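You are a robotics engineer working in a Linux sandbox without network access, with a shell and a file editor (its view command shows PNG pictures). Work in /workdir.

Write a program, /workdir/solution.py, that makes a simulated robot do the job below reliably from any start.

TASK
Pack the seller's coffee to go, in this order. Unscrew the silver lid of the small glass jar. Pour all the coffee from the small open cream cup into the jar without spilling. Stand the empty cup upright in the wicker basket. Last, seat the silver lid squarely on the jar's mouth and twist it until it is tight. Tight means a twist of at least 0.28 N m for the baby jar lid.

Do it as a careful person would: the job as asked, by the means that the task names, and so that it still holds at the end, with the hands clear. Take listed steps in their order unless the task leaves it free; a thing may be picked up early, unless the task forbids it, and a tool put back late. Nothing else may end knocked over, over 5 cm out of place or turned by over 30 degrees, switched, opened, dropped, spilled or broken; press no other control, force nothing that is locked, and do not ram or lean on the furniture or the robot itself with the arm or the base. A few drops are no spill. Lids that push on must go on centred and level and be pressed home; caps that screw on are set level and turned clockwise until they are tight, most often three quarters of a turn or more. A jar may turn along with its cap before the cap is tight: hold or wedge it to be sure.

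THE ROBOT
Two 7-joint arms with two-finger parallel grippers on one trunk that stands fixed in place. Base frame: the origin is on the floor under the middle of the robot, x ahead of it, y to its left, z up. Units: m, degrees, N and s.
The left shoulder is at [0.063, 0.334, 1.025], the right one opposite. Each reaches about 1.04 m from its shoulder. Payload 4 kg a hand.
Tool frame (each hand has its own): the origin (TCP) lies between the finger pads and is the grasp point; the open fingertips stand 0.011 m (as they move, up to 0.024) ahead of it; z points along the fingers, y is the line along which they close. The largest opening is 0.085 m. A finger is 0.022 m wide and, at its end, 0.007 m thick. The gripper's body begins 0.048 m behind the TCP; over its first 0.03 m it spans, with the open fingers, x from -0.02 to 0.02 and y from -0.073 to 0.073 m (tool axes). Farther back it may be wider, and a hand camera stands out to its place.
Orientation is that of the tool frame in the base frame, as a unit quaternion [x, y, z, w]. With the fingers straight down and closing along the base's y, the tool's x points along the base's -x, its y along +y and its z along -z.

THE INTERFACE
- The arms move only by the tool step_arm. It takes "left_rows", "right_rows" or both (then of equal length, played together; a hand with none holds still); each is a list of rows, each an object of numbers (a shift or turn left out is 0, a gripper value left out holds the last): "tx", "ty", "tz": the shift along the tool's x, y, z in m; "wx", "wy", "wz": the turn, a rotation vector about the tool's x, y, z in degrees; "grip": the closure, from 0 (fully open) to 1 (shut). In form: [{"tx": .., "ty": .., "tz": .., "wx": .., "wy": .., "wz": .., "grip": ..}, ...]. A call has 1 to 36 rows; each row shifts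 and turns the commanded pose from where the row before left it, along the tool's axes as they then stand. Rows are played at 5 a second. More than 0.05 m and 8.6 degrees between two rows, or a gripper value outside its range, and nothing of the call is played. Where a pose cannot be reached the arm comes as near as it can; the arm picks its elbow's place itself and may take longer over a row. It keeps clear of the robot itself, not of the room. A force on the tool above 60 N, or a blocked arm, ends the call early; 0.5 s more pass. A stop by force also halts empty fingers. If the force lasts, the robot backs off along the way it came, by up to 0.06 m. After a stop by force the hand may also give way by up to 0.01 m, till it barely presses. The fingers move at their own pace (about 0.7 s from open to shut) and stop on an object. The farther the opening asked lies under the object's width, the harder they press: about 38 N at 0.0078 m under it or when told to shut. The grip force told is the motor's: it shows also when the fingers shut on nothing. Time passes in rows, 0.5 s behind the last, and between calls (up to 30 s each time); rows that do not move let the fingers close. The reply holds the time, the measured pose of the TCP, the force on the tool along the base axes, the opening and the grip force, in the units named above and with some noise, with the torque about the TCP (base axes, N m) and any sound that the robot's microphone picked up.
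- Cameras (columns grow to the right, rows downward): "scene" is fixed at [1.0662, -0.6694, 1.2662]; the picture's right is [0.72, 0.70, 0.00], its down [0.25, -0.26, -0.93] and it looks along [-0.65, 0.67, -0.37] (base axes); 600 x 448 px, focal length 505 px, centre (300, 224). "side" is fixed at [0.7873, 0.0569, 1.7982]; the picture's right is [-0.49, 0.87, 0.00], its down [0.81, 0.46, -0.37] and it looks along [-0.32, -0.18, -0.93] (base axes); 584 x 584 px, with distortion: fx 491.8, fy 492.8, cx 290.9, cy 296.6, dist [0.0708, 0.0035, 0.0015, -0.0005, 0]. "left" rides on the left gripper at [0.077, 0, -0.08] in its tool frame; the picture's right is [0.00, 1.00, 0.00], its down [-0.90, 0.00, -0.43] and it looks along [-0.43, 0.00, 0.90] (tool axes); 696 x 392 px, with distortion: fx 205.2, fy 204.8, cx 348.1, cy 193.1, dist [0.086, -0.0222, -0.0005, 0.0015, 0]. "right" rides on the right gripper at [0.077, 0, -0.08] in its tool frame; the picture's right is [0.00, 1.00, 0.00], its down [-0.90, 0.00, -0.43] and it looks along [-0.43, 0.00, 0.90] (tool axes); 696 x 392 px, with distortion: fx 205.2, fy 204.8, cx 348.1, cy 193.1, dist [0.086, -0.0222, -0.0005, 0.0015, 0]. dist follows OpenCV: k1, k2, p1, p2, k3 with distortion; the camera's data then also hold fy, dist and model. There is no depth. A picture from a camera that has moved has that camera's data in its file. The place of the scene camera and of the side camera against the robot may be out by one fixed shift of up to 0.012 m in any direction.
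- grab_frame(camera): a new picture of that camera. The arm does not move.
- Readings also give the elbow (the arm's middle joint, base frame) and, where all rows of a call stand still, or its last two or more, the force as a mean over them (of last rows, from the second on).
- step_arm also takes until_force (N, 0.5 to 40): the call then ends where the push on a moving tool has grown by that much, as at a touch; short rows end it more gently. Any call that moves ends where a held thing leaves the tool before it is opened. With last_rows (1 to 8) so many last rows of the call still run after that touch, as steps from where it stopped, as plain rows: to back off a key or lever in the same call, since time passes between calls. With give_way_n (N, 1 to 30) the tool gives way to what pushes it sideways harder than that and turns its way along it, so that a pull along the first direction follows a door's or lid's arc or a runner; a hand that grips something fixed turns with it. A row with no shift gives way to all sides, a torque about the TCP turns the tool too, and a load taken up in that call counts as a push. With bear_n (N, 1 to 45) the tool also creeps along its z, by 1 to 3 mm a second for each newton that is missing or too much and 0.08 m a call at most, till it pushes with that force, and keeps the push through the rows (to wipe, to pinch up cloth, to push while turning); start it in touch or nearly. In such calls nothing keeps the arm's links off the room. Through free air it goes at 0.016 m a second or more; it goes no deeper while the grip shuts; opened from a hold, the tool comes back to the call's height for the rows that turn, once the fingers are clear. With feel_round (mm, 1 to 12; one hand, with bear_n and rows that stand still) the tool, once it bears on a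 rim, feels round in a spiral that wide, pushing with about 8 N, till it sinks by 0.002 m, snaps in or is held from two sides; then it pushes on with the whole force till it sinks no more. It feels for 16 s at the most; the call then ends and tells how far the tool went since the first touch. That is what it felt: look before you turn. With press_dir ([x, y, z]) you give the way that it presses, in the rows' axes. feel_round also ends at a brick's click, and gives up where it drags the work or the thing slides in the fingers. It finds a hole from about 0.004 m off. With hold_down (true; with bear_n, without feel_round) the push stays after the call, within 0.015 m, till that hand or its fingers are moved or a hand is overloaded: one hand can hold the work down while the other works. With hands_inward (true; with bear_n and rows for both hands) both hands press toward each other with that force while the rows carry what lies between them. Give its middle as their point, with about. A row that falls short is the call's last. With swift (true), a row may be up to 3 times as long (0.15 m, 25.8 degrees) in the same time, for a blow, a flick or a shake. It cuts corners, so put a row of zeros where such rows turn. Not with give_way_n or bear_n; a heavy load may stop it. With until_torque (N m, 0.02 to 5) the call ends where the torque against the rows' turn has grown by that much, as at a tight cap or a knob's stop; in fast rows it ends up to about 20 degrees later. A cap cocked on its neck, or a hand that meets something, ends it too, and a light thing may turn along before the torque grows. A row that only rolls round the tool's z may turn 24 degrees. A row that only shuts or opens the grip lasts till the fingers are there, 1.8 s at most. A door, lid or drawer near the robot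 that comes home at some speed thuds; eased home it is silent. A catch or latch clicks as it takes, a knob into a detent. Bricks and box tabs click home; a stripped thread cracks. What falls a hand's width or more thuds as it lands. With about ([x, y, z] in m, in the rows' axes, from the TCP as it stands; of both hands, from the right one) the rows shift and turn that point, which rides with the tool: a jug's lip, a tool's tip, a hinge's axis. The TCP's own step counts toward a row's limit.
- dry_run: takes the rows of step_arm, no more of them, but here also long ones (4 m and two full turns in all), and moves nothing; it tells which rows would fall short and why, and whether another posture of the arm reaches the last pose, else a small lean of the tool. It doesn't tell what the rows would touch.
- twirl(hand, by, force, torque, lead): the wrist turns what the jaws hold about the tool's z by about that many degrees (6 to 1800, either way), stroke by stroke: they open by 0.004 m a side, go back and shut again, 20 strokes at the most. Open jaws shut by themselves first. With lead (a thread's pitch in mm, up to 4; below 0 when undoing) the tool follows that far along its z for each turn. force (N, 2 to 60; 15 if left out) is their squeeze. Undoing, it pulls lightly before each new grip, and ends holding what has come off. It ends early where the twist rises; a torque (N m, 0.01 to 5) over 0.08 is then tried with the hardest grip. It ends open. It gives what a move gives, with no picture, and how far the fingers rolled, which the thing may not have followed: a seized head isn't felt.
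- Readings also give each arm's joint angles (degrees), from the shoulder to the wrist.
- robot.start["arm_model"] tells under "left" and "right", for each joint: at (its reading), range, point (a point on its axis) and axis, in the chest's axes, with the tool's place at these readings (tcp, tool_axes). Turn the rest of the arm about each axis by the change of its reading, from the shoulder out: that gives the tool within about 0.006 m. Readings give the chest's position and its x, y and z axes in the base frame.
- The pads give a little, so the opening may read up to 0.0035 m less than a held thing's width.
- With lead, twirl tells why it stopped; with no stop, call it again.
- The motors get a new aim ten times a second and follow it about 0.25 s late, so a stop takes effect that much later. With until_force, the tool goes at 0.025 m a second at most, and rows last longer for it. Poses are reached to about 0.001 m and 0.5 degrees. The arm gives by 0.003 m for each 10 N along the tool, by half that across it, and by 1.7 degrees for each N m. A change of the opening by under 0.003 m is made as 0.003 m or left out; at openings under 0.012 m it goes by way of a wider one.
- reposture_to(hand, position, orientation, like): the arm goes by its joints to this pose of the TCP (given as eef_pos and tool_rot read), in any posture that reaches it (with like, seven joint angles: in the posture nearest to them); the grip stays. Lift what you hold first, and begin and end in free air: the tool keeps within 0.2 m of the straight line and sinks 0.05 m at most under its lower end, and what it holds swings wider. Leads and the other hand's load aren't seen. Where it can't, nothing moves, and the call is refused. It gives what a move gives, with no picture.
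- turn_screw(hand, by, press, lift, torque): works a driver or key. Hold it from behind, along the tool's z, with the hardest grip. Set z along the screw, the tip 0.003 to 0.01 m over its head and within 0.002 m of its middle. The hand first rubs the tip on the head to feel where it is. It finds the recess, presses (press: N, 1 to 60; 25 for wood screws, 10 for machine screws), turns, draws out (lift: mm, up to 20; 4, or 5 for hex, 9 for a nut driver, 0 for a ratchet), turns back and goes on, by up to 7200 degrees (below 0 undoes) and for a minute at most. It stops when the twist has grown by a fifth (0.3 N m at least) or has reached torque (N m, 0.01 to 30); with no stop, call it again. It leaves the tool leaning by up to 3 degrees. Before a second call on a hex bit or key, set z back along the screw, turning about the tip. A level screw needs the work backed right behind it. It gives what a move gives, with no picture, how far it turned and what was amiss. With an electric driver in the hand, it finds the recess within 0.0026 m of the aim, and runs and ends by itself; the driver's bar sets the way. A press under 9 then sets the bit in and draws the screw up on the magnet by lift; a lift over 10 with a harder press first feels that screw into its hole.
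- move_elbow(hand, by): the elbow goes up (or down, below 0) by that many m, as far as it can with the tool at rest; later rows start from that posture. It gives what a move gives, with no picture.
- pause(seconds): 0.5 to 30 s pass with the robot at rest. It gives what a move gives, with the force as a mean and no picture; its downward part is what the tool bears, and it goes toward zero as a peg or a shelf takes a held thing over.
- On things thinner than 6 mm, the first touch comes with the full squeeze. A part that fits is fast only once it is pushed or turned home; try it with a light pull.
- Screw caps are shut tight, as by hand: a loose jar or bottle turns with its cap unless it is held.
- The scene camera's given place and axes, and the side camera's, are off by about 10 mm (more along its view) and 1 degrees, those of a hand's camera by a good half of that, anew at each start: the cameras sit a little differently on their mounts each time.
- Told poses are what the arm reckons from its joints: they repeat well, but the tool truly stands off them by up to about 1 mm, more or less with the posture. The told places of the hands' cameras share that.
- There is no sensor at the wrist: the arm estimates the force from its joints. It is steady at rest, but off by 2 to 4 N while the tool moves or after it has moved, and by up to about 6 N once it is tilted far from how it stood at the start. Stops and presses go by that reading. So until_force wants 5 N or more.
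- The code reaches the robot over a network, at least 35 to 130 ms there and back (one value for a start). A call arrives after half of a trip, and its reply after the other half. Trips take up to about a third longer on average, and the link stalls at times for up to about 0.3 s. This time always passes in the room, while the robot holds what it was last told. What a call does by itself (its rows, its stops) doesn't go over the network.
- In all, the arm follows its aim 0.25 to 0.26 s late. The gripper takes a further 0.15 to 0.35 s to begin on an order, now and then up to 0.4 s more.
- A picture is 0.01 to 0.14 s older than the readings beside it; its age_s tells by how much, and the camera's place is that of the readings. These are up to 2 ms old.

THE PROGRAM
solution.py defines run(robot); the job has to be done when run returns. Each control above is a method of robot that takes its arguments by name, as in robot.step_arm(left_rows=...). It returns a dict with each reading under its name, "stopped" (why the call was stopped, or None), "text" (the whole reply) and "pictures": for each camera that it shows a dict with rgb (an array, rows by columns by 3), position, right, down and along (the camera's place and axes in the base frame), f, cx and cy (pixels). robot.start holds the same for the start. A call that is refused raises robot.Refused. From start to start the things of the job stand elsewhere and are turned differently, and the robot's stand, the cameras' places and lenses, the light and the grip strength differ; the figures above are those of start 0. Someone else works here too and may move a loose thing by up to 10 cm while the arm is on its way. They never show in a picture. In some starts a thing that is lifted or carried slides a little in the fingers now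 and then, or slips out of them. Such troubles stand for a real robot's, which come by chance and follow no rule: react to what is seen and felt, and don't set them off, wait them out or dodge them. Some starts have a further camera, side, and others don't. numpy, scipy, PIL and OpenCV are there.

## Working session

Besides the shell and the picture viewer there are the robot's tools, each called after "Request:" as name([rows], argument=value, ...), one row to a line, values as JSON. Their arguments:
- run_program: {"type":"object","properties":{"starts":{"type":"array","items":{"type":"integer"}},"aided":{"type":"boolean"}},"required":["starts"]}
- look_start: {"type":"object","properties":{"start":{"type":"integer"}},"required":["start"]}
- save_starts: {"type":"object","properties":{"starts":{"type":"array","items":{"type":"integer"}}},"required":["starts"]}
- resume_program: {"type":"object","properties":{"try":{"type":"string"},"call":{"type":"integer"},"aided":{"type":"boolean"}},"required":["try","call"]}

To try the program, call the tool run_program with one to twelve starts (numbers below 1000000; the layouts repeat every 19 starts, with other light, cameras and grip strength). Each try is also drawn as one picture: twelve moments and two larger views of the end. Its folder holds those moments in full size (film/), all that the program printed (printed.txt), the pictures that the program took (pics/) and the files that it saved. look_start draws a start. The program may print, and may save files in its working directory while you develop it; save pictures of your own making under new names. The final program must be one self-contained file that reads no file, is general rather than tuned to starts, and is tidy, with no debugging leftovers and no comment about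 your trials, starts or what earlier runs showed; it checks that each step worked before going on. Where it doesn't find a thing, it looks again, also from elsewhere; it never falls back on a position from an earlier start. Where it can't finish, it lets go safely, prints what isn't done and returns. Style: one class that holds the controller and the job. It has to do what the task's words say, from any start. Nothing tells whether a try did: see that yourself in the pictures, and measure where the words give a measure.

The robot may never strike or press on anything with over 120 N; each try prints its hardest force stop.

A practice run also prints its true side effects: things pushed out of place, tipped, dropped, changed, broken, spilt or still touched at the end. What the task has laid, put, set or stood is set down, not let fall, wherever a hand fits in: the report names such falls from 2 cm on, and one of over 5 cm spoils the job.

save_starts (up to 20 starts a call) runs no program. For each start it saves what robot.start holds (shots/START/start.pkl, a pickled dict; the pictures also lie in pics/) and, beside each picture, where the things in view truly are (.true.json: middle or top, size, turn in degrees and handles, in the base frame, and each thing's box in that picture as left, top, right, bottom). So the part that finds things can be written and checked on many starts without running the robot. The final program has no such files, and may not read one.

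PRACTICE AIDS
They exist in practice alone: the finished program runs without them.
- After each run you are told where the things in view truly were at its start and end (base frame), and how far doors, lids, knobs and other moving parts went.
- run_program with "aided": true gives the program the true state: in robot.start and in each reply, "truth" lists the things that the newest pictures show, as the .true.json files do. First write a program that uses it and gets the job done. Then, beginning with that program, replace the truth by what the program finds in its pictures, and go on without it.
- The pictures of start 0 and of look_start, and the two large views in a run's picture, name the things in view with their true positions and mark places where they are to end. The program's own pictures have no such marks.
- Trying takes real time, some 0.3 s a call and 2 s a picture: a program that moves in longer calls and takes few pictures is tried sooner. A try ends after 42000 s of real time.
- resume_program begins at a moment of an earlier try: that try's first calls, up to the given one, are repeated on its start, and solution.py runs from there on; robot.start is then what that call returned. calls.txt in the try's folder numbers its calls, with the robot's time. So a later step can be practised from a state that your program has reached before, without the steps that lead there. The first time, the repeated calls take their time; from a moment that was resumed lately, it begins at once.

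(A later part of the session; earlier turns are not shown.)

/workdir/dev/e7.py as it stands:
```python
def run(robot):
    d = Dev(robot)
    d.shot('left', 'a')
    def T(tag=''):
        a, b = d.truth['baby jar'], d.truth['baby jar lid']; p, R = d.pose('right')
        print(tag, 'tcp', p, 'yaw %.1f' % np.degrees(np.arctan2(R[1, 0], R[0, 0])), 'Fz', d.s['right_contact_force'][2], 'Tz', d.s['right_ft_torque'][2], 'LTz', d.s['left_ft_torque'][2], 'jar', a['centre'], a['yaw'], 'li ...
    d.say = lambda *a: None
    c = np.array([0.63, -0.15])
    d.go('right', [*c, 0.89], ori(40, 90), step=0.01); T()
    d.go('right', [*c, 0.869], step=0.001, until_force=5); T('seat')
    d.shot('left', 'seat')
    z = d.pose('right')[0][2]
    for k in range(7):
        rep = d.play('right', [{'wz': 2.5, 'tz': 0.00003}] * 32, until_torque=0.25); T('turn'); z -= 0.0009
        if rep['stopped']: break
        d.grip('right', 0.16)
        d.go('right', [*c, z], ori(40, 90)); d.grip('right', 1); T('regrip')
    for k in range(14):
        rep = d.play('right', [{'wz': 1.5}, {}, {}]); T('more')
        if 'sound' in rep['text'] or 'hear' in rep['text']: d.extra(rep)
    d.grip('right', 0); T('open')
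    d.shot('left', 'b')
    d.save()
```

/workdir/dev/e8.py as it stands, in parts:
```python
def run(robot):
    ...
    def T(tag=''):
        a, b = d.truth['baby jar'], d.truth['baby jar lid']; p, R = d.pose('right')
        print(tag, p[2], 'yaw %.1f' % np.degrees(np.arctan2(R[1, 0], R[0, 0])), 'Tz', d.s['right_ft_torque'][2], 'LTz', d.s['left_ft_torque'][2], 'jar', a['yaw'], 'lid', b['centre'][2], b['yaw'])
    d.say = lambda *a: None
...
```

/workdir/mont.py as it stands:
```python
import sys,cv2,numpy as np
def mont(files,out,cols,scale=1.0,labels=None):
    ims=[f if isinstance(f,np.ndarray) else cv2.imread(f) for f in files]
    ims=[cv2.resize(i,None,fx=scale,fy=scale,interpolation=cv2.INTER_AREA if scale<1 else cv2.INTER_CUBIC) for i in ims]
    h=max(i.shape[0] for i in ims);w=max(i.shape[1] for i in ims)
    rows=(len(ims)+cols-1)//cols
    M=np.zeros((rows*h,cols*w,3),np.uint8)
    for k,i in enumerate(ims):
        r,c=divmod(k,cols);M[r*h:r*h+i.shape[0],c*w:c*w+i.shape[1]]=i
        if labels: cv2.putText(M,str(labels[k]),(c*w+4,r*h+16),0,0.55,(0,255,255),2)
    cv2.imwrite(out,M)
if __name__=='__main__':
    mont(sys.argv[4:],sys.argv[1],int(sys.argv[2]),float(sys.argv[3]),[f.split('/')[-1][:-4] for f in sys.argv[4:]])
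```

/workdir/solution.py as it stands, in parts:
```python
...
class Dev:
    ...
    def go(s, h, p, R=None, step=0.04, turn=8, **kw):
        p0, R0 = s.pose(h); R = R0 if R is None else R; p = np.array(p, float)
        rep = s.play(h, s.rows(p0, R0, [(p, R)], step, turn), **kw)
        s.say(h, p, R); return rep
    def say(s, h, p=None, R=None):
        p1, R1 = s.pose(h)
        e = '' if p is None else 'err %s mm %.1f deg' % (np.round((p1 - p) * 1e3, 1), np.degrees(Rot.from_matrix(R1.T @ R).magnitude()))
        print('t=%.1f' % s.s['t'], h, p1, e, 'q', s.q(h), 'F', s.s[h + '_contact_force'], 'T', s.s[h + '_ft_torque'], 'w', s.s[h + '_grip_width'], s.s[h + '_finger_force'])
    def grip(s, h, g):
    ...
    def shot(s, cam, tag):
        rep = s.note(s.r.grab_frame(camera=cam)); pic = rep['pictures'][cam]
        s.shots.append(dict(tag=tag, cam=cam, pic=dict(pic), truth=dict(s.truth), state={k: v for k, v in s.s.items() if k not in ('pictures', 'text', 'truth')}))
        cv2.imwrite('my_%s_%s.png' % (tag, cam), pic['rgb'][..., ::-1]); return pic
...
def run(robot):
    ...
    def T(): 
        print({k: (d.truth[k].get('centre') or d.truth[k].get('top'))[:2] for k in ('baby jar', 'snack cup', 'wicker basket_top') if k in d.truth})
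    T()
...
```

View /workdir/v/m.png

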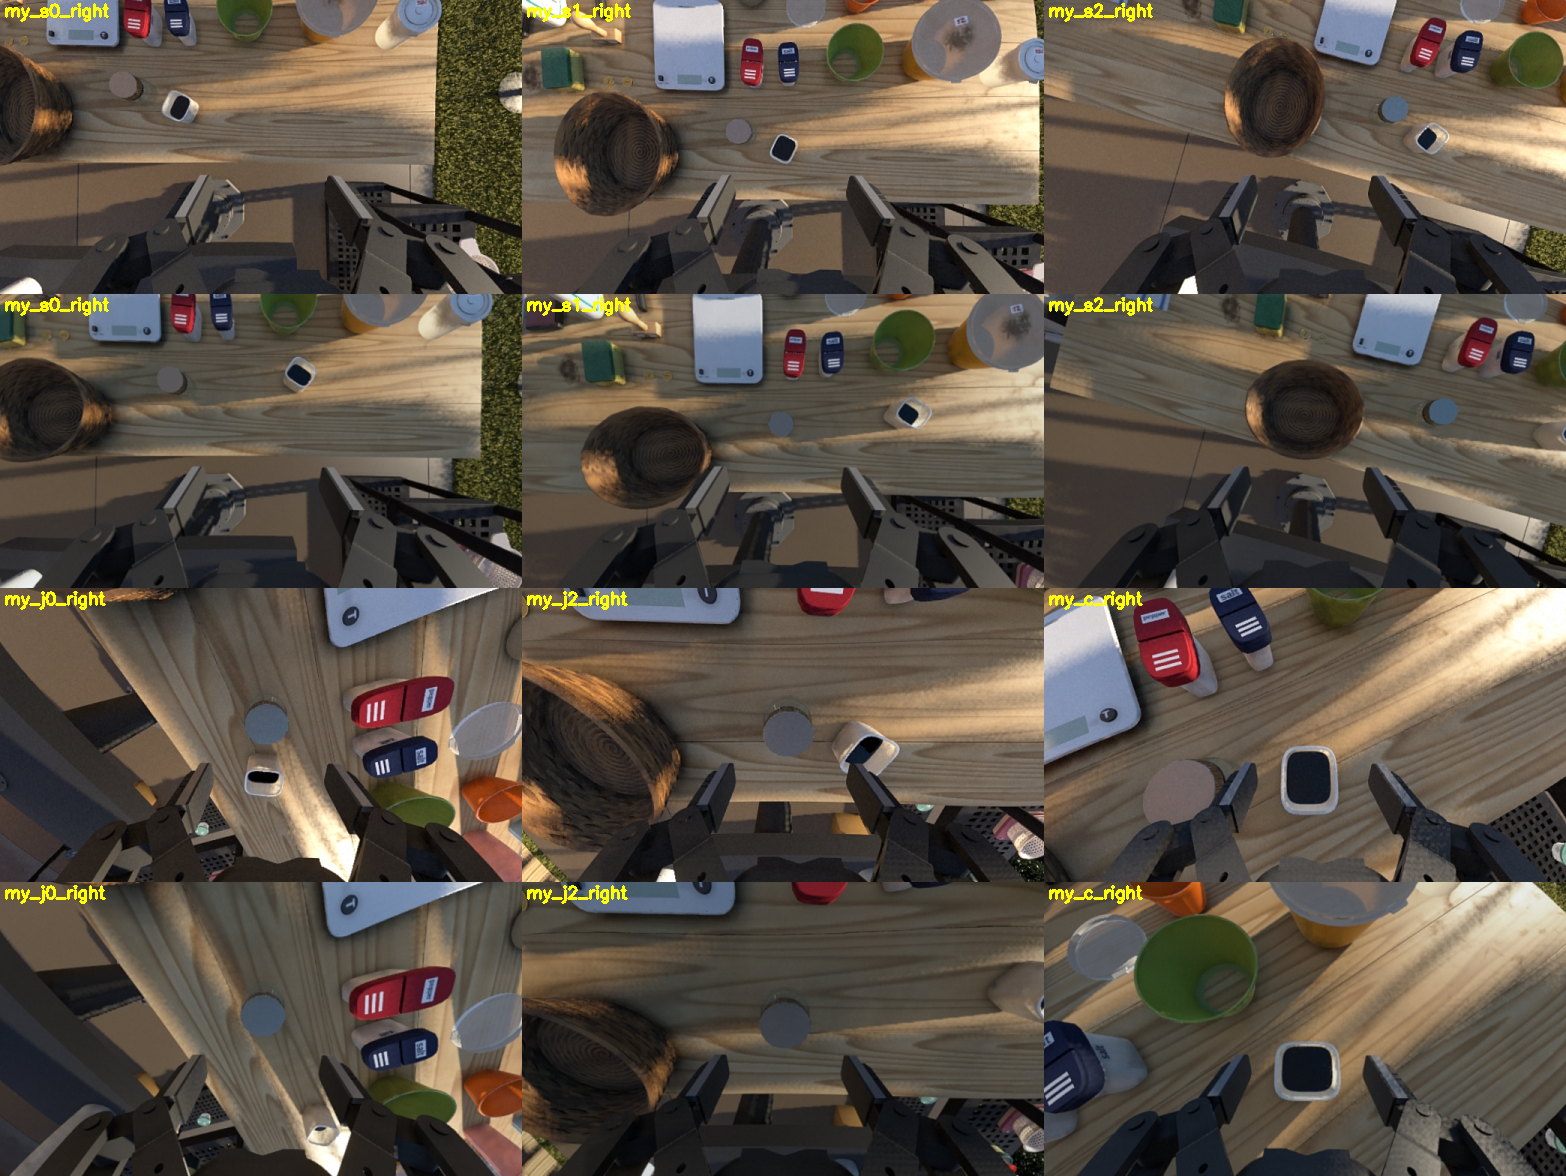

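```bash
cd /workdir; python3 - <<'E'
import pickle,numpy as np,cv2
from mont import mont
S=pickle.load(open('runs/010_start25/shots.pkl','rb'))
for s in S: print(s['tag'],s['state']['right_eef_pos'],s['state']['right_joint angles'])
ims=[];lab=[]
for r in ('004_start0','005_start0'):
    S=pickle.load(open(f'runs/{r}/shots.pkl','rb'))
    print([(s['tag'],s['cam']) for s in S])
    for s in S:
        if s['cam']=='right' and s['tag'] in('e','lid','held','end','pre','p45'): ims.append(s['pic']['rgb'][...,::-1].copy());lab.append(r+s['tag'])
mont(ims,'v/m.png',2,1.0,lab)
m=pickle.load(open('shots/0/start.pkl','rb'))['arm_model']['right']
P=np.array(m['point']);print(P, np.linalg.norm(P[3]-P[1]),np.linalg.norm(P[5]-P[3]),np.linalg.norm(P[5]-m['tcp']))
E
cat runs/010_start25/calls.txt | cut -c1-200 | head -20
```

```text
s0 [0.4651, -0.3604, 1.1147] [-0.7, -5.2, 5.3, 104.4, -2.5, 55.4, 7.0]
s1 [0.5644, -0.1601, 1.115] [14.9, 13.8, -12.6, 83.8, 16.3, 60.4, -31.8]
s2 [0.4655, 0.1114, 1.1154] [44.8, 26.2, -18.5, 66.7, 27.3, 71.0, -50.4]
j0 [0.6808, -0.0497, 0.9694] [20.6, 63.6, -29.1, 17.0, 26.4, 101.2, 41.2]
j1 [0.6806, -0.0491, 0.9692] [22.1, 62.9, -15.1, 16.7, 13.3, 100.9, -96.4]
j2 [0.6802, -0.0503, 0.9403] [19.6, 62.6, -25.4, 24.6, 22.5, 95.1, -30.0]
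c [0.6106, -0.192, 0.8997] [33.2, 36.9, 1.0, 96.7, 52.2, 46.7, -109.4]
[('a', 'left'), ('e', 'left'), ('e', 'right')]
[('lid', 'right'), ('cup', 'right'), ('pre', 'right'), ('held', 'right'), ('p0', 'left'), ('p30', 'left'), ('p30', 'right'), ('p45', 'left'), ('p45', 'right'), ('p55', 'left'), ('p55', 'right'), ('p65', 'left'), ('p65', 'right'), ('p75', 'left'), ('p75', 'right'), ('p85', 'left'), ('p85', 'right'), ('p95', 'left'), ('p95', 'right'), ('p105', 'left'), ('p105', 'right'), ('p115', 'left'), ('p115', 'right'), ('end', 'left'), ('end', 'right')]
[[ 0.06   -0.33   -0.1284]
 [ 0.061  -0.3353  0.    ]
 [ 0.069  -0.3402  0.2103]
 [ 0.0746 -0.3327  0.4205]
 [ 0.2747 -0.2854  0.4554]
 [ 0.377  -0.2644  0.4731]
 [ 0.377  -0.2639  0.3057]] 0.4207279049457024 0.3144477858087094 0.3095010339239596
1 6.5 s reposture_to
2 14.3 s reposture_to
3 15.1 s step_arm
4 15.1 s grab_frame
5 17.6 s step_arm
6 19.1 s step_arm
7 19.2 s grab_frame
8 21.6 s step_arm
9 22.3 s step_arm
10 22.4 s grab_frame
11 24.9 s step_arm
12 25.6 s step_arm
13 25.6 s grab_frame
14 29.8 s step_arm
15 30.6 s step_arm
16 30.6 s grab_frame
17 33.0 s step_arm
18 33.7 s step_arm
19 33.7 s grab_frame
20 35.8 s step_arm
```

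View /workdir/v/m.png

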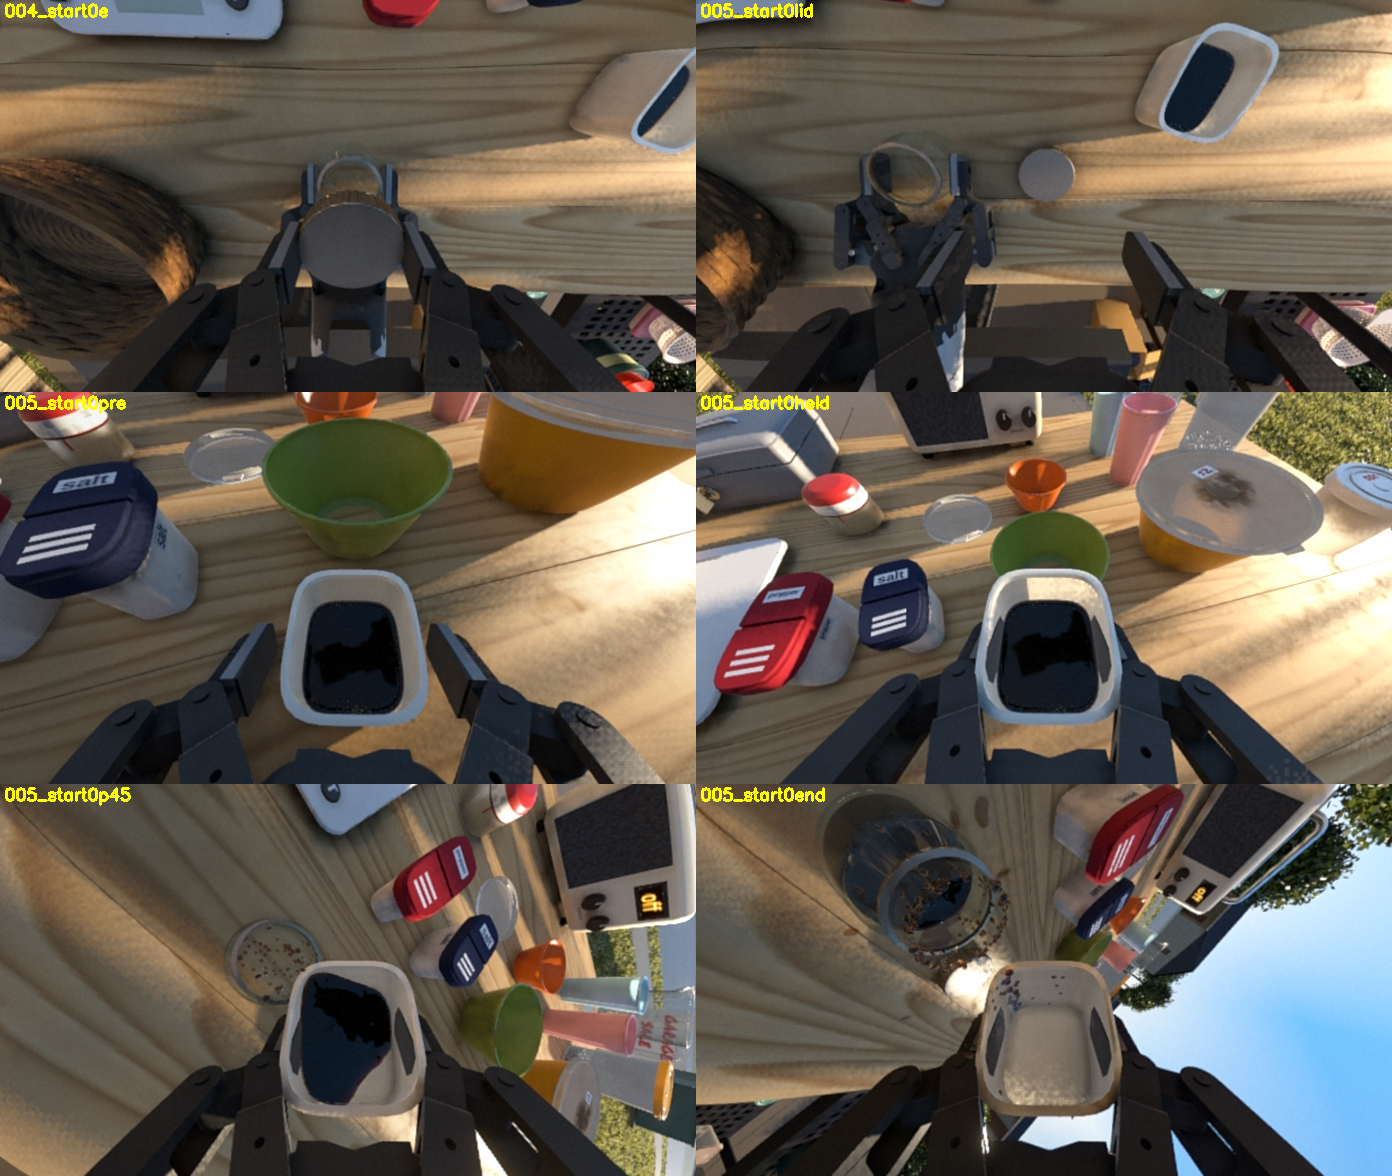

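```bash
cd /workdir; cat > dev/main.py <<'E'
"""Packs the coffee to go: opens the jar, pours the cup into it, stands the cup in the basket, shuts the jar."""
import cv2
import numpy as np
from scipy.optimize import least_squares
from scipy.spatial import cKDTree
from scipy.spatial.transform import Rotation

UP = np.array([0.0, 0.0, 1.0])

# The work place and its things (m).
TABLE = 0.800
SAFE_HEIGHT = TABLE + 0.15
BASKET_FLOOR = 0.007
MOUTH_HEIGHT = 0.062
SHAPES = {  # half length, half width, squareness of the outline, height
    'jar': (0.033, 0.033, 2, 0.065),
    'lid': (0.029, 0.029, 2, 0.015),
    'cup': (0.0315, 0.0275, 4.2, 0.052),
    'basket': (0.131, 0.1065, 2, 0.082),
}
GRIPS = {'jar': (52, 0.038), 'cup': (52, 0.029), 'lid': (90, 0.0215)}  # pitch of the tool, TCP over the foot
HOLD_PITCH, HOLD_HEIGHT = 20, 0.026
STROKE = 80
THREAD_LEAD = 0.004

# The robot.
SHOULDERS = {'left': np.array([0.063, 0.334, 1.025]), 'right': np.array([0.063, -0.334, 1.025])}
UPPER_ARM, FOREARM, HAND_LENGTH = 0.4207, 0.3144, 0.3095
FULL_OPENING = 0.085
CAMERA_PLACE = np.array([0.077, 0.0, -0.08])
CAMERA_AXIS = np.array([-0.43, 0.0, 0.90])
LOOK_DOWN_PITCH = 64.5


class CoffeePacker:
    """The controller and the job. A pose is (position, rotation matrix), a place is [x, y, turn in degrees].

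    The right hand carries things and its camera does the looking; the left hand holds the jar.
    A step that does not work out raises RuntimeError and is tried again from a safe state.
    """

    def __init__(self, robot):
        self.robot = robot
        self.reading = robot.start
        self.places = {}
        self.clutter = np.empty((0, 3))
        self.jar_open = False
        self.held = None
        self.held_width = 0.0
        self.hold_azimuth = None

    # ------------------------------------------------------------------ geometry

    @staticmethod
    def turn(axis, degrees):
        return Rotation.from_rotvec(np.asarray(axis, float) * np.radians(degrees)).as_matrix()

    @staticmethod
    def heading(azimuth):
        return np.array([np.cos(np.radians(azimuth)), np.sin(np.radians(azimuth)), 0.0])

    @staticmethod
    def azimuth(vector):
        return np.degrees(np.arctan2(vector[1], vector[0]))

    @staticmethod
    def wrap(degrees):
        return (degrees + 180) % 360 - 180

    @staticmethod
    def point(place, height):
        return np.array([place[0], place[1], TABLE + height])

    @staticmethod
    def raised(pose, by):
        return pose[0] + by * UP, pose[1]

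    @staticmethod
    def at_height(pose, z):
        return np.array([pose[0][0], pose[0][1], z]), pose[1]

    def aim(self, azimuth, pitch):
        """The tool pointing along an azimuth and pitched down, with its camera on the upper side."""
        return self.turn(UP, azimuth) @ self.turn([0, 1, 0], 90 + pitch) @ self.turn(UP, 180)

    def radial(self, hand, place):
        return self.azimuth(np.asarray(place[:2]) - SHOULDERS[hand][:2])

    @staticmethod
    def outline(half_length, half_width, squareness, count):
        """Points of a superellipse about the origin, in the plane z = 0."""
        angle = np.linspace(0, 2 * np.pi, count, endpoint=False)
        cos, sin = np.cos(angle), np.sin(angle)
        radius = (abs(cos / half_length) ** squareness + abs(sin / half_width) ** squareness) ** (-1 / squareness)
        return np.column_stack([radius * cos, radius * sin, np.zeros(count)])

    def surface(self, name, place):
        """Points on a thing that stands at a place."""
        half_length, half_width, squareness, height = SHAPES[name]
        ring = self.outline(half_length, half_width, squareness, int(half_length * 1300))
        levels = np.linspace(0, height, int(height / 0.006) + 2)
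        layers = [ring + z * UP for z in levels]
        if name == 'basket':
            layers += [ring * (0.62 + 0.3 * z / height) + z * UP for z in levels]
        else:
            layers += [ring * scale + height * UP for scale in (0.2, 0.4, 0.6, 0.8)]
        return np.vstack(layers) @ self.turn(UP, place[2]).T + self.point(place, 0)

    def hand_points(self, opening):
        """Points on the gripper and its camera, in the tool frame."""
        def box(*sides):
            grid = [np.linspace(low, high, int((high - low) / 0.012) + 2) for low, high in sides]
            return np.stack(np.meshgrid(*grid), -1).reshape(-1, 3)

        pad = opening / 2
        finger = np.vstack([box((-0.011, 0.011), (pad, pad + 0.008), (-0.022, 0.018)),
                            box((-0.014, 0.014), (pad, pad + 0.016), (-0.035, -0.02)),
                            box((-0.014, 0.014), (pad, pad + 0.03), (-0.08, -0.04))])
        body = [self.outline(0.047, 0.047, 2, 20) + z * UP for z in np.arange(-HAND_LENGTH, -0.055, 0.0125)]
        return np.vstack([finger, finger * [1, -1, 1], *body,
                          box((-0.02, 0.02), (-0.04, 0.04), (-0.06, -0.048)),
                          box((0.04, 0.1), (-0.016, 0.016), (-0.11, -0.07)),
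                          box((0.04, 0.09), (-0.047, 0.047), (-0.175, -0.13))])

    def obstacles(self, without=(), places=None, extra=()):
        things = [self.surface(name, place) for name, place in (places or self.places).items() if name not in without]
        return cKDTree(np.vstack([self.clutter, *things, *extra]))

    @staticmethod
    def clearance(points, poses, obstacles):
        """The least gap, up to 0.03 m, between the obstacles and tool-frame points taken through some poses."""
        swept = np.vstack([points @ rotation.T + position for position, rotation in poses])
        return min(0.03, obstacles.query(swept, distance_upper_bound=0.03)[0].min())

    def posture(self, hand, pose):
        """Elbow-up joint angles for a pose, and the reach (m) that is left to spare there."""
        arm = pose[0] - HAND_LENGTH * pose[1][:, 2] - SHOULDERS[hand]
        span = np.linalg.norm(arm)
        at_shoulder = (UPPER_ARM ** 2 + span ** 2 - FOREARM ** 2) / (2 * UPPER_ARM * span)
        at_elbow = (span ** 2 - UPPER_ARM ** 2 - FOREARM ** 2) / (2 * UPPER_ARM * FOREARM)
        slope, inner, bend = np.degrees(np.arccos(np.clip([arm[2] / span, at_shoulder, at_elbow], -1, 1)))
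        forearm = self.turn(UP, self.azimuth(arm)) @ self.turn([0, 1, 0], slope - inner + bend)
        wrist = forearm.T @ pose[1] @ self.turn(UP, 180)
        twist = (self.azimuth(wrist[:, 2]) + 90) % 180 - 90
        wrist = self.turn(UP, -twist) @ wrist
        nod = np.degrees(np.arctan2(wrist[0, 2], wrist[2, 2]))
        roll = np.degrees(np.arctan2(wrist[1, 0], wrist[1, 1]))
        spare = min(UPPER_ARM + FOREARM - span, span - 0.26, (115 - abs(nod)) * 0.003, (170 - abs(roll)) * 0.003)
        return np.array([-self.azimuth(arm), slope - inner, 0, bend, twist, nod, roll]), spare

    def spare_reach(self, hand, poses):
        return min(self.posture(hand, pose)[1] for pose in poses)

    # ------------------------------------------------------------------ motion

    def call(self, control, **arguments):
        try:
            self.reading = getattr(self.robot, control)(**arguments)
        except self.robot.Refused as refusal:
            raise RuntimeError(f'{control} was refused: {refusal}') from refusal

    def pose(self, hand):
        return (np.array(self.reading[f'{hand}_eef_pos']),
                Rotation.from_quat(self.reading[f'{hand}_tool_rot']).as_matrix())

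    def width(self, hand):
        return self.reading[f'{hand}_grip_width']

    def rows(self, start, way, shift, turn):
        """Rows that lead from a pose through the poses of a way in straight lines."""
        rows = []
        position, rotation = start
        for goal_position, goal_rotation in way:
            swing = Rotation.from_matrix(rotation.T @ goal_rotation).as_rotvec(degrees=True)
            count = int(max(np.linalg.norm(goal_position - position) / shift, np.linalg.norm(swing) / turn)) + 1
            for _ in range(count):
                step = np.r_[rotation.T @ (goal_position - position), swing] / count
                rows.append(dict(zip(('tx', 'ty', 'tz', 'wx', 'wy', 'wz'), step.tolist())))
                rotation = rotation @ self.turn(swing / count, 1)
            position, rotation = goal_position, goal_rotation
        return rows

    def play(self, hand, rows, **options):
        """Plays rows and tells whether they were stopped."""
        for first in range(0, len(rows), 36):
            self.call('step_arm', **{f'{hand}_rows': rows[first:first + 36]}, **options)
            self.check_load()
            if self.reading['stopped']:
                return True
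        return False

    def check_load(self):
        if self.held and self.width('right') < self.held_width - 0.012:
            lost, self.held = self.held, None
            raise RuntimeError(f'the {lost} slipped out of the fingers')

    def check_arrival(self, hand, pose):
        position, rotation = self.pose(hand)
        if np.linalg.norm(position - pose[0]) > 0.008 or Rotation.from_matrix(rotation.T @ pose[1]).magnitude() > 0.08:
            raise RuntimeError(f'the {hand} hand fell short of its goal')

    def push(self, hand, way, shift=0.04, turn=8, **options):
        """Follows a way and tells whether something stopped the hand."""
        return self.play(hand, self.rows(self.pose(hand), way, shift, turn), **options)

    def move(self, hand, way, shift=0.04, turn=8, **options):
        """Follows a way that has to be free."""
        if self.push(hand, way, shift, turn, **options):
            raise RuntimeError(f'the {hand} hand was stopped: {self.reading["stopped"]}')
        self.check_arrival(hand, way[-1])

    def glide(self, pose, shift=0.02, turn=5):
        """Takes the right hand to a pose, starting and stopping softly."""
        position, rotation = self.pose('right')
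        swing = Rotation.from_matrix(rotation.T @ pose[1]).as_rotvec(degrees=True)
        count = int(1.5 * max(np.linalg.norm(pose[0] - position) / shift, np.linalg.norm(swing) / turn)) + 3
        shares = (1 - np.cos(np.linspace(0, np.pi, count + 1)[1:])) / 2
        self.move('right', [(position + s * (pose[0] - position), rotation @ self.turn(swing, s)) for s in shares])

    def rise(self, hand):
        if self.pose(hand)[0][2] < SAFE_HEIGHT - 0.005:
            self.push(hand, [self.at_height(self.pose(hand), SAFE_HEIGHT)], shift=0.025)

    def travel(self, hand, pose):
        """Goes to a pose in free air, by the joints where the posture changes much."""
        self.rise(hand)
        joints = self.posture(hand, pose)[0]
        change = abs(joints - self.reading[f'{hand}_joint angles'])
        if self.hold_azimuth is None and change[[2, 4, 6]].max() > 60 or hand == 'left':
            self.call('reposture_to', hand=hand, position=pose[0].tolist(), like=joints.tolist(),
                      orientation=Rotation.from_matrix(pose[1]).as_quat().tolist())
            self.check_load()
            self.check_arrival(hand, pose)
        else:
            self.move(hand, [pose])

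    def open(self, hand, opening=FULL_OPENING):
        if hand == 'right':
            self.held = None
        self.play(hand, [{'grip': float(np.clip(1 - opening / FULL_OPENING, 0, 1))}])

    def shut_on(self, hand, name, width):
        self.play(hand, [{'grip': 1.0}])
        if abs(self.width(hand) - width) > 0.005:
            self.open(hand)
            raise RuntimeError(f'the {hand} hand missed the {name}')

    def park_left(self):
        pose = np.array([0.36, 0.58, 1.15]), self.aim(20, 65)
        if np.linalg.norm(self.pose('left')[0] - pose[0]) > 0.02:
            self.travel('left', pose)

    #VISION

    # ------------------------------------------------------------------ planning

    def grasps(self, name, place):
        """The ways to take a thing: (pose, width of the thing between the fingers)."""
        pitch, height = GRIPS[name]
        if name == 'cup':
            sides = [(place[2] + 90 * k, 2 * SHAPES[name][(k + 1) % 2]) for k in range(4)]
        else:
            sides = [(self.radial('right', place) + off, 2 * SHAPES[name][0]) for off in range(-100, 101, 20)]
        return [((self.point(place, height), self.aim(azimuth, pitch)), width) for azimuth, width in sides]

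    @staticmethod
    def opening_for(width):
        return min(FULL_OPENING, width + 0.018)

    def rate_grasp(self, pose, width, obstacles):
        """The room round a grasp (m), less a little for a hand that is turned far from its arm."""
        way = [pose, self.raised(pose, 0.03), self.raised(pose, 0.06)]
        gap = self.clearance(self.hand_points(self.opening_for(width)), way, obstacles)
        reach = self.spare_reach('right', [pose, self.at_height(pose, SAFE_HEIGHT)])
        askew = self.wrap(self.azimuth(pose[1][:, 0]) - self.radial('right', pose[0]))
        return min(gap, 2 * reach) - 0.008 * (askew / 90) ** 2

    def best_grasp(self, name, places, extra=()):
        obstacles = self.obstacles([name], places, extra)
        options = [(self.rate_grasp(pose, width, obstacles), pose, width)
                   for pose, width in self.grasps(name, places[name])]
        return max(options, key=lambda option: option[0])

    def holder_way(self, jar, azimuth):
        """The left hand's poses on its way to the jar: high up, in front of it, round it."""
        rotation = self.aim(azimuth, HOLD_PITCH)
        hold = self.point(jar, HOLD_HEIGHT) - 0.003 * self.heading(azimuth)
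        front = hold - 0.075 * rotation[:, 2]
        high = self.point(jar, 0.17) - 0.15 * self.heading(azimuth)
        return [(high, rotation), (front, rotation), (hold, rotation)]

    def lid_pose(self, jar, azimuth):
        """The right hand on the lid of the shut jar."""
        return self.point(jar, SHAPES['jar'][3] - SHAPES['lid'][3] + GRIPS['lid'][1]), self.aim(azimuth, 90)

    def best_hold(self, places):
        """The azimuth from which both hands have most room at the jar, and that room."""
        obstacles = self.obstacles(['jar'], places)
        holder, turner = self.hand_points(FULL_OPENING), self.hand_points(self.opening_for(2 * SHAPES['lid'][0]))
        options = []
        for azimuth in range(-80, 21, 10):
            way = self.holder_way(places['jar'], azimuth)
            strokes = [self.lid_pose(places['jar'], azimuth + share * STROKE) for share in (-0.5, 0, 0.5)]
            room = min(self.clearance(holder, way, obstacles), 0.004 + self.clearance(turner, strokes, obstacles),
                       self.spare_reach('left', way),
                       2 * self.spare_reach('right', [self.at_height(strokes[1], SAFE_HEIGHT)]))
            options.append((room - 0.004 * ((azimuth + 15) / 60) ** 2, azimuth))
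        return max(options)

    def room_at_jar(self, places, cup_to_take):
        room = self.best_hold(places)[0]
        return min(room, self.best_grasp('cup', places)[0]) if cup_to_take else room

    def free_spot(self, name, near, extra=()):
        """The nearest place on bare table where the right hand has room to put a thing and take it again."""
        obstacles = self.obstacles([name], extra=extra)
        steps = np.arange(-0.34, 0.35, 0.02)
        spots = np.stack(np.meshgrid(steps, steps), -1).reshape(-1, 2) + near[:2]
        for spot in spots[np.argsort(np.linalg.norm(spots - near[:2], axis=1))]:
            if self.on_table(spot, 0.06) and obstacles.query(self.point(spot, 0.02))[0] > 0.085:
                pose = self.point(spot, GRIPS[name][1]), self.aim(self.radial('right', spot), GRIPS[name][0])
                if self.rate_grasp(pose, 2 * SHAPES[name][0], obstacles) > 0.025:
                    return np.r_[spot, self.radial('right', spot)]
        raise RuntimeError(f'there is no free place for the {name}')

    def holder_points(self, azimuth):
        hand = self.hand_points(FULL_OPENING)
        return [hand @ rotation.T + position for position, rotation in self.holder_way(self.places['jar'], azimuth)[1:]]

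    # ------------------------------------------------------------------ handling

    def take(self, name, lift):
        """Picks a thing up with the right hand; looks at it all the way down and follows it if it was moved."""
        holder = [] if self.hold_azimuth is None else self.holder_points(self.hold_azimuth)
        for _ in range(4):
            room, pose, width = self.best_grasp(name, self.places, holder)
            if room < 0.002:
                raise RuntimeError(f'there is no room to take the {name}')
            self.travel('right', self.at_height(pose, SAFE_HEIGHT))
            self.open('right', self.opening_for(width))
            for height in (0.065, 0.035 if name == 'lid' else 0.045, 0.0):
                if not self.stays(name):
                    break
                pose = min((grasp for grasp, _ in self.grasps(name, self.places[name])),
                           key=lambda grasp: np.linalg.norm(grasp[1] - pose[1]))
                self.move('right', [self.raised(pose, height)], shift=0.01, until_force=10)
            else:
                break
        else:
            raise RuntimeError(f'the {name} keeps moving')
        self.shut_on('right', name, width)
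        self.held, self.held_width = name, self.width('right')
        self.glide(self.raised(self.pose('right'), lift), shift=0.012)

    def put(self, pose):
        """Lowers the held thing, which would stand at this pose of the hand, till it touches, and lets go."""
        self.glide(self.raised(pose, 0.012))
        if not self.push('right', [self.raised(pose, -0.012)], shift=0.002, until_force=6):
            self.move('right', [self.raised(pose, 0.03)], shift=0.01)
            raise RuntimeError(f'the {self.held} met nothing to stand on')
        self.open('right', self.opening_for(self.held_width) - 0.003)
        self.move('right', [self.raised(self.pose('right'), 0.05)], shift=0.012)
        self.rise('right')

    def standing_pose(self, place, floor=0.0):
        """The pose of the right hand at which the held thing stands upright at a place, the hand turned as told."""
        top, axes = self.in_hand()
        rotation = self.turn(UP, place[2] - self.azimuth(axes.T[:, 0])) @ axes.T
        return self.point(place, floor + SHAPES[self.held][3]) - rotation @ top, rotation

    def put_aside(self, extra=()):
        name = self.held
        spot = self.free_spot(name, self.pose('right')[0], extra)
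        pose = self.standing_pose(spot)
        self.glide(self.at_height(pose, max(self.pose('right')[0][2], pose[0][2] + 0.03)), shift=0.03, turn=7)
        self.places[name] = spot
        self.put(pose)
        self.find(name)

    def make_room(self, cup_to_take):
        """Shifts the jar a little if the hands could not work round it where it stands."""
        if self.room_at_jar(self.places, cup_to_take) > 0.014:
            return
        jar, best = self.places['jar'], (-1, None)
        obstacles = self.obstacles(['jar'])
        for distance in (0.04, 0.07, 0.1):
            for direction in range(0, 360, 30):
                place = jar + distance * self.heading(direction)
                if self.on_table(place, 0.05) and obstacles.query(self.point(place, 0.04))[0] > 0.055:
                    room = self.room_at_jar({**self.places, 'jar': place}, cup_to_take)
                    best = max(best, (room, place), key=lambda option: option[0])
            if best[0] > 0.014:
                break
        else:
            raise RuntimeError('there is no room to work at the jar')
        self.take('jar', 0.012)
        position, rotation = self.pose('right')
        self.places['jar'] = best[1]
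        self.put((np.r_[best[1][:2], position[2] - 0.012], rotation))
        self.find('jar')

    def hold_jar(self):
        """Closes the left hand round the jar while the right hand watches from above."""
        for _ in range(4):
            room, azimuth = self.best_hold(self.places)
            if room < 0.006:
                raise RuntimeError('there is no room to hold the jar')
            self.travel('right', self.at_height(self.lid_pose(self.places['jar'], azimuth), SAFE_HEIGHT))
            if self.stays('jar'):
                break
        else:
            raise RuntimeError('the jar keeps moving')
        self.travel('left', self.holder_way(self.places['jar'], azimuth)[0])
        self.hold_azimuth = azimuth
        self.open('left')
        for stage, options in ((1, {'shift': 0.025}), (2, {'shift': 0.01, 'until_force': 10})):
            if not self.stays('jar', search=False):
                raise RuntimeError('the jar was moved')
            self.move('left', [self.holder_way(self.places['jar'], azimuth)[stage]], **options)
        if not self.stays('jar', search=False):
            raise RuntimeError('the jar was moved')
        self.shut_on('left', 'jar', 2 * SHAPES['jar'][0])
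        if not self.stays('jar', search=False):
            raise RuntimeError('the jar is not in the left hand')

    def release_jar(self):
        if self.hold_azimuth is not None:
            self.open('left')
            position, rotation = self.pose('left')
            if position[2] < TABLE + 0.12:
                front = position - 0.075 * rotation[:, 2], rotation
                high = np.r_[(front[0] - 0.06 * self.heading(self.hold_azimuth))[:2], TABLE + 0.17], rotation
                self.push('left', [front, high], shift=0.02)
            self.hold_azimuth = None
        self.park_left()

    def twist_felt(self):
        """The torque between the hands about the jar's axis (N m); positive against tightening."""
        self.call('pause', seconds=0.5)
        return (self.reading['right_ft_torque'][2] - self.reading['left_ft_torque'][2]) / 2

    def regrip_lid(self, pose):
        lid_width = 2 * SHAPES['lid'][0]
        self.open('right', lid_width + 0.014)
        self.move('right', [pose], shift=0.015)
        self.shut_on('right', 'lid', lid_width)

    def lid_lifts(self):
        """Pulls lightly on the lid; a lid that stays on is left as it was."""
        pose = self.pose('right')
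        if not self.push('right', [self.raised(pose, 0.014)], shift=0.002, until_force=9):
            return True
        self.push('right', [pose], shift=0.002)
        return False

    # ------------------------------------------------------------------ the job

    def unscrew(self):
        self.make_room(cup_to_take=True)
        self.hold_jar()
        rise = THREAD_LEAD * STROKE / 360
        for stroke in range(12):
            lifted = min(stroke * rise, 0.003)
            self.regrip_lid(self.raised(self.lid_pose(self.places['jar'], self.hold_azimuth - STROKE / 2), lifted))
            end = self.raised(self.lid_pose(self.places['jar'], self.hold_azimuth + STROKE / 2), lifted + rise)
            self.move('right', [end], turn=6)
            if stroke >= 3 and self.lid_lifts():
                break
        else:
            raise RuntimeError('the lid does not come off')
        self.jar_open = True
        self.held, self.held_width = 'lid', self.width('right')
        self.glide(self.at_height(self.lid_pose(self.places['jar'], self.hold_azimuth), SAFE_HEIGHT - 0.03))
        self.put_aside(self.holder_points(self.hold_azimuth))
        self.release_jar()

    def pouring_way(self, top, axes, side, azimuth, tilts):
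        """Poses that tip the cup over a front corner, that lip staying over the jar's mouth."""
        front = axes.T @ [0, 0, 1]
        spout = self.heading(90 * np.round(self.azimuth(front) / 90) + 45 * side)
        rim = self.outline(*SHAPES['cup'][:3], 360)
        lip = top + axes @ rim[np.argmax(rim @ spout)]
        way = []
        for tilt in tilts:
            tipped = self.turn(np.cross(UP, spout), tilt) @ axes.T
            swing = self.turn(UP, azimuth - self.azimuth(tipped[:, 2]))
            gap = np.interp(tilt, [0, 20, 30, 40, 50, 70], [0.064, 0.059, 0.052, 0.041, 0.031, 0.021])
            over = self.point(self.places['jar'], MOUTH_HEIGHT + gap) - 0.004 * swing @ spout
            way.append((over - swing @ tipped @ lip, swing @ tipped))
        return way

    def pour(self):
        self.take('cup', 0.085)
        top, axes = self.in_hand()
        side, azimuth = self.pour_choice(top, axes)
        start = self.pouring_way(top, axes, side, azimuth, [0])[0]
        self.glide((start[0] - 0.09 * self.heading(azimuth) + 0.02 * UP, start[1]))
        self.stays('jar', search=False)
        self.glide((start[0] - 0.04 * self.heading(azimuth) + 0.005 * UP, start[1]))
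        self.stays('jar', search=False)
        top, axes = self.in_hand()
        self.glide(self.pouring_way(top, axes, side, azimuth, [0])[0])
        tilts = np.r_[1, 3, 6, np.arange(9, 112, 3.2)]
        self.move('right', self.pouring_way(top, axes, side, azimuth, tilts), turn=8.5)
        self.call('pause', seconds=2.5)
        self.move('right', self.pouring_way(top, axes, side, azimuth, np.arange(108, -1, -4)), turn=8.5)
        self.in_hand()

    def pour_choice(self, top, axes):
        return 1, self.radial('right', self.places['jar'])

    def stow_cup(self):
        self.rise('right')
        for _ in range(4):
            pose = self.basket_pose()
            self.travel('right', self.raised(pose, 0.13))
            if self.stays('basket'):
                break
        pose = self.basket_pose()
        self.glide(self.raised(pose, 0.06))
        self.stays('basket')
        self.put(pose)
        self.places.pop('cup')

    def basket_pose(self):
        basket = self.places['basket']
        obstacles = self.obstacles(['cup'])
        hand = self.hand_points(self.opening_for(self.held_width))
        middle, radial = self.standing_pose([*basket[:2], 0], BASKET_FLOOR), self.radial('right', basket)
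        options = []
        for askew in range(-60, 61, 15):
            swing = self.turn(UP, radial + askew)
            for beyond in (0, 0.01, 0.02):
                centre = self.point(basket, 0)
                pose = centre + swing @ (middle[0] - centre + [beyond, 0, 0]), swing @ middle[1]
                room = min(self.clearance(hand, [pose], obstacles), self.spare_reach('right', [self.raised(pose, 0.13)]))
                options.append((room - 0.3 * beyond - 0.003 * (askew / 60) ** 2, pose))
        room, pose = max(options, key=lambda option: option[0])
        if room < 0:
            raise RuntimeError('the cup cannot be put into the basket')
        return pose

    def shut_jar(self):
        self.find('lid')
        self.find('jar')
        self.make_room(cup_to_take=False)
        self.hold_jar()
        self.take('lid', 0.085)
        jar, azimuth = self.places['jar'], self.hold_azimuth
        foot = SHAPES['jar'][3] - SHAPES['lid'][3] + 0.003
        seat = self.standing_pose([*jar[:2], azimuth + STROKE / 2], foot)
        self.glide(self.at_height(seat, self.pose('right')[0][2]), shift=0.03, turn=7)
        seat = self.standing_pose([*jar[:2], azimuth + STROKE / 2], foot)
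        self.glide(self.raised(seat, 0.016))
        self.push('right', [self.raised(seat, -0.006)], shift=0.001, until_force=6)
        if self.pose('right')[0][2] > seat[0][2] + 0.003:
            self.play('right', [{}] * 4, bear_n=10, feel_round=4)
        if self.pose('right')[0][2] > seat[0][2] + 0.003:
            raise RuntimeError('the lid does not find its seat')
        self.held = None
        rise = THREAD_LEAD * STROKE / 360
        for stroke in range(8):
            start = self.raised(self.lid_pose(jar, azimuth + STROKE / 2), max(0.003 - stroke * rise, 0))
            self.regrip_lid(start)
            rest = self.twist_felt()
            end = self.raised(self.lid_pose(jar, azimuth - STROKE / 2), max(0.003 - (stroke + 1) * rise, 0))
            self.push('right', [end], turn=4, until_torque=0.5)
            if self.twist_felt() - rest > 0.45:
                break
        else:
            raise RuntimeError('the lid does not get tight')
        self.jar_open = False
        self.places.pop('lid')
        self.open('right', 0.072)
        self.rise('right')
        self.stays('jar')
        self.release_jar()

    def work(self):
        self.park_left()
        self.survey()
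        self.unscrew()
        self.pour()
        self.stow_cup()
        self.shut_jar()


def run(robot):
    CoffeePacker(robot).work()
E
cat > dev/aid.py <<'E'

import pickle, traceback
NAMES = {'jar': 'baby jar', 'lid': 'baby jar lid', 'cup': 'snack cup', 'basket': 'wicker basket'}
class Aid(CoffeePacker):
    def __init__(s, robot):
        super().__init__(robot); s.truth = {}; s.shots = []; s.n = 0; s.logf = open('log.txt', 'w'); s.note()
    def log(s, *a, show=False):
        print(*a, file=s.logf, flush=True)
        if show: print(*a)
    def note(s):
        for t in (s.reading.get('truth') or []):
            if isinstance(t, dict) and 'centre' in t:
                o = s.truth.get(t['name']); s.truth[t['name']] = t
                if o and np.linalg.norm(np.subtract(o['centre'], t['centre'])) > 0.002: s.log('      moved', t['name'], o['centre'], '->', t['centre'], t['yaw'], t['tilt'])
    def call(s, control, **a):
        super().call(control, **a); s.n += 1; r = s.reading
        h = 'left' if 'left_rows' in a or a.get('hand') == 'left' else 'right'
        who = '>'.join(f.name for f in traceback.extract_stack()[-7:-1] if f.name not in ('run', 'work', 'call', 'play', 'push', '<module>', 'main'))
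        ex = ' / '.join(l for l in r['text'].split('\n') if l and not l.startswith(('left_', 'right_', 'chest', 't:')))
        if control != 'grab_frame':
            s.log(s.n, '%.1f' % r['t'], who, h[0], r[h + '_eef_pos'], 'q', np.round(r[h + '_joint angles']).astype(int).tolist(), 'F', r[h + '_contact_force'], 'Tz', r['right_ft_torque'][2], r['left_ft_torque'][2], 'w', r[h + '_grip_width'], r[h + '_finger_force'], ex[:200])
        s.note()
    def shot(s, tag):
        s.call('grab_frame', camera='right'); r = s.reading
        pic = dict(r['pictures']['right'])
        s.shots.append(dict(tag=tag, n=s.n, pic=pic, truth=dict(s.truth), held=s.held, open=s.jar_open, hold=s.hold_azimuth, state={k: v for k, v in r.items() if k not in ('pictures', 'text', 'truth')}))
    def true(s, name):
        t = s.truth[NAMES[name]]
        return np.array([*t['centre'][:2], t['yaw'] if name in ('cup', 'basket') else 0])
    def survey(s):
        for k, (c, az) in enumerate((((0.50, -0.36, 1.22), 0), ((0.60, -0.14, 1.22), 0), ((0.54, 0.14, 1.22), 20))):
            R = s.aim(az, 64.5); s.travel('right', (np.array(c) - R @ CAMERA_PLACE, R)); s.shot('s%d' % k)
        for n in ('jar', 'cup', 'basket'): s.places[n] = s.true(n)
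        j = s.places['jar']; s.x0 = j[0]
        s.clutter = np.array([[j[0] + 0.13, y, z] for y in np.arange(-.7, .1, .01) for z in np.arange(.8, .881, .01)])
        for k, (off, pitch, h) in enumerate(((60, 70, 0.2), (-60, 70, 0.2), (0, 64.5, 0.19))):
            R = s.aim(s.radial('right', j) + off, pitch)
            s.travel('right', (s.point(j, 0.065) - h * R @ CAMERA_AXIS - R @ CAMERA_PLACE, R)); s.shot('j%d' % k)
    def on_table(s, p, m): return s.x0 - 0.18 + m < p[0] < s.x0 + 0.13 - m and -0.75 < p[1] < 0.6
    def stays(s, name, search=True):
        s.shot(name); old = s.places[name]; s.places[name] = s.true(name)
        d = np.linalg.norm(old[:2] - s.places[name][:2])
        if d > 0.008: s.log('MOVED', name, old, s.places[name], 'call', s.n, 'tcp', s.pose('right')[0], show=True)
        return d < 0.008
    def find(s, name):
        R = s.aim(s.radial('right', s.places[name]), 64.5)
        if s.hold_azimuth is None: s.travel('right', (s.point(s.places[name], 0.27) - R @ CAMERA_PLACE, R))
        s.stays(name)
    def in_hand(s):
        s.shot('hand'); t = s.truth[NAMES[s.held]]; p, R = s.pose('right')
        C = s.turn(UP, t['yaw'] if s.held == 'cup' else 0)
        top = R.T @ (np.array(t['centre']) + UP * SHAPES[s.held][3] / 2 - p)
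        s.log('   in hand', s.held, np.round(top * 1e3, 1), 'tilt', t['tilt'], show=t['tilt'] > 3)
        return top, R.T @ C
def run(robot):
    a = Aid(robot)
    try: a.work(); print('DONE t=%.0f' % a.reading['t'], a.n)
    except RuntimeError as e: print('FAIL', a.n, e); a.shot('fail')
    finally: pickle.dump(a.shots, open('shots.pkl', 'wb'))
E
cat dev/main.py dev/aid.py > solution.py
cat > dev/plan_test.py <<'E'
import sys,time,json,glob,pickle
exec(open('solution.py').read())
class R: pass
def layout(i):
    th={}
    for f in glob.glob(f'shots/{i}/pics/*.true.json'):
        for t in json.load(open(f))['things']: th[t['name']]=t
    g=lambda n,y:np.array([*th[n].get('centre',th[n].get('top'))[:2],th[n]['yaw']*y])
    return dict(jar=g('baby jar',0),cup=g('snack cup',1),basket=g('wicker basket',1))
if __name__=='__main__':
  for i in range(19):
    r=R(); r.start=pickle.load(open(f'shots/{i}/start.pkl','rb'))
    import os; a=Aid(r); a.places=layout(i); j=a.places['jar']; a.x0=j[0]
    a.clutter = np.array([[j[0] + 0.13, y, z] for y in np.arange(-.7, .1, .01) for z in np.arange(.8, .881, .01)])
    t=time.time(); h=a.best_hold(a.places); g=a.best_grasp('cup',a.places); t1=time.time()-t
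    sp=a.free_spot('lid',j,a.holder_points(h[1]))
    a.held='cup'; a.held_width=0.055; Rg=g[1][1]
    a.in_hand=lambda:(Rg.T@(UP*0.023),Rg.T@a.turn(UP,a.places['cup'][2]))
    bp=a.basket_pose()
    print(i,'hold %.3f %d'%h,'cup %.3f az %d w %.3f'%(g[0],a.azimuth(Rg[:,0]),g[2]),a.posture('right',g[1])[0].round().astype(int),'spot',(sp-j)[:2].round(2),'bas',(bp[0][:2]-a.places['basket'][:2]).round(3),int(a.azimuth(bp[1][:,0])-a.radial('right',bp[0])),'%.3f'%a.clearance(a.hand_points(.073),[bp],a.obstacles(['cup'])),'%.2fs %.2fs'%(t1,time.time()-t))
E
python3 dev/plan_test.py
```

```text
0 hold 0.030 -10 cup 0.030 az -15 w 0.055 [ -1  42   0 106  68 -11 -54] spot [-0.04 -0.16] bas [0. 0.] 29 0.015 0.03s 0.07s
1 hold 0.030 -10 cup 0.029 az -41 w 0.063 [ -8  34   0 129  72 -29 -27] spot [ 0.   -0.14] bas [0.008 0.007] -14 0.017 0.02s 0.06s
2 hold 0.017 20 cup 0.026 az -68 w 0.055 [-25  38   0 116 -58  46 143] spot [ 0.   -0.18] bas [0.006 0.008] 14 0.017 0.04s 0.08s
3 hold 0.018 -20 cup 0.028 az 64 w 0.063 [  -1   41    0  107   72   35 -126] spot [-0.12 -0.2 ] bas [0.009 0.005] -14 0.017 0.04s 0.08s
4 hold 0.030 -10 cup 0.029 az -34 w 0.063 [  1  41   0 109  84 -20 -55] spot [ 0.   -0.14] bas [0.005 0.009] 14 0.017 0.03s 0.07s
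5 hold 0.030 -10 cup 0.029 az 34 w 0.063 [  13   41    0  109   85   27 -125] spot [-0.1  -0.16] bas [0. 0.] 15 0.015 0.03s 0.08s
6 hold 0.030 -10 cup 0.029 az 49 w 0.063 [   1   40    0  110   84   29 -127] spot [ 0.   -0.24] bas [0.007 0.007] 0 0.017 0.04s 0.08s
7 hold 0.022 -30 cup 0.026 az 49 w 0.055 [   2   42    0  105   78   29 -121] spot [-0.12 -0.12] bas [0.008 0.005] -14 0.017 0.04s 0.08s
8 hold 0.029 20 cup 0.030 az 3 w 0.063 [  8  39   0 112 -37 -12  28] spot [-0.06 -0.2 ] bas [0.009 0.004] -14 0.017 0.04s 0.08s
9 hold 0.030 -10 cup 0.030 az -3 w 0.063 [ -2  35   0 126  11 -19  -6] spot [ 0.   -0.14] bas [0.005 0.009] 14 0.017 0.03s 0.07s
10 hold 0.030 -10 cup 0.030 az -1 w 0.063 [  2  34   0 130   0 -22   0] spot [ 0.   -0.14] bas [0. 0.] 44 0.016 0.04s 0.07s
11 hold 0.016 -80 cup 0.030 az 6 w 0.055 [-40  33   0 133  48 -27 -17] spot [-0.04 -0.12] bas [0.008 0.006] -14 0.017 0.02s 0.06s
12 hold 0.030 -10 cup 0.030 az 16 w 0.063 [ 14  37   0 119 -61 -20  35] spot [-0.12 -0.16] bas [0.006 0.008] 14 0.017 0.03s 0.08s
13 hold 0.030 -10 cup 0.029 az -36 w 0.055 [-13  35   0 126  77 -29 -32] spot [ 0.   -0.16] bas [0. 0.] -45 0.016 0.04s 0.08s
14 hold 0.030 -10 cup 0.030 az 8 w 0.063 [ 15  37   0 119 -50 -18  30] spot [ 0.   -0.14] bas [0.005 0.008] 14 0.017 0.03s 0.06s
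15 hold 0.001 -10 cup 0.024 az 96 w 0.063 [  -2   55    0   73   43   63 -119] spot [-0.1  -0.16] bas [0.005 0.009] 14 0.017 0.04s 0.08s
16 hold 0.030 -10 cup 0.030 az -2 w 0.063 [ 14  33   0 132 -17 -24   7] spot [ 0.   -0.14] bas [0. 0.] 30 0.015 0.02s 0.06s
17 hold 0.030 -10 cup 0.029 az -41 w 0.063 [-11  37   0 120  85 -29 -39] spot [ 0.   -0.34] bas [0.003 0.009] 29 0.017 0.03s 0.08s
18 hold 0.030 -10 cup 0.029 az 37 w 0.055 [   2   46    0   95   72   24 -103] spot [-0.08 -0.16] bas [0. 0.] 15 0.015 0.03s 0.08s
```

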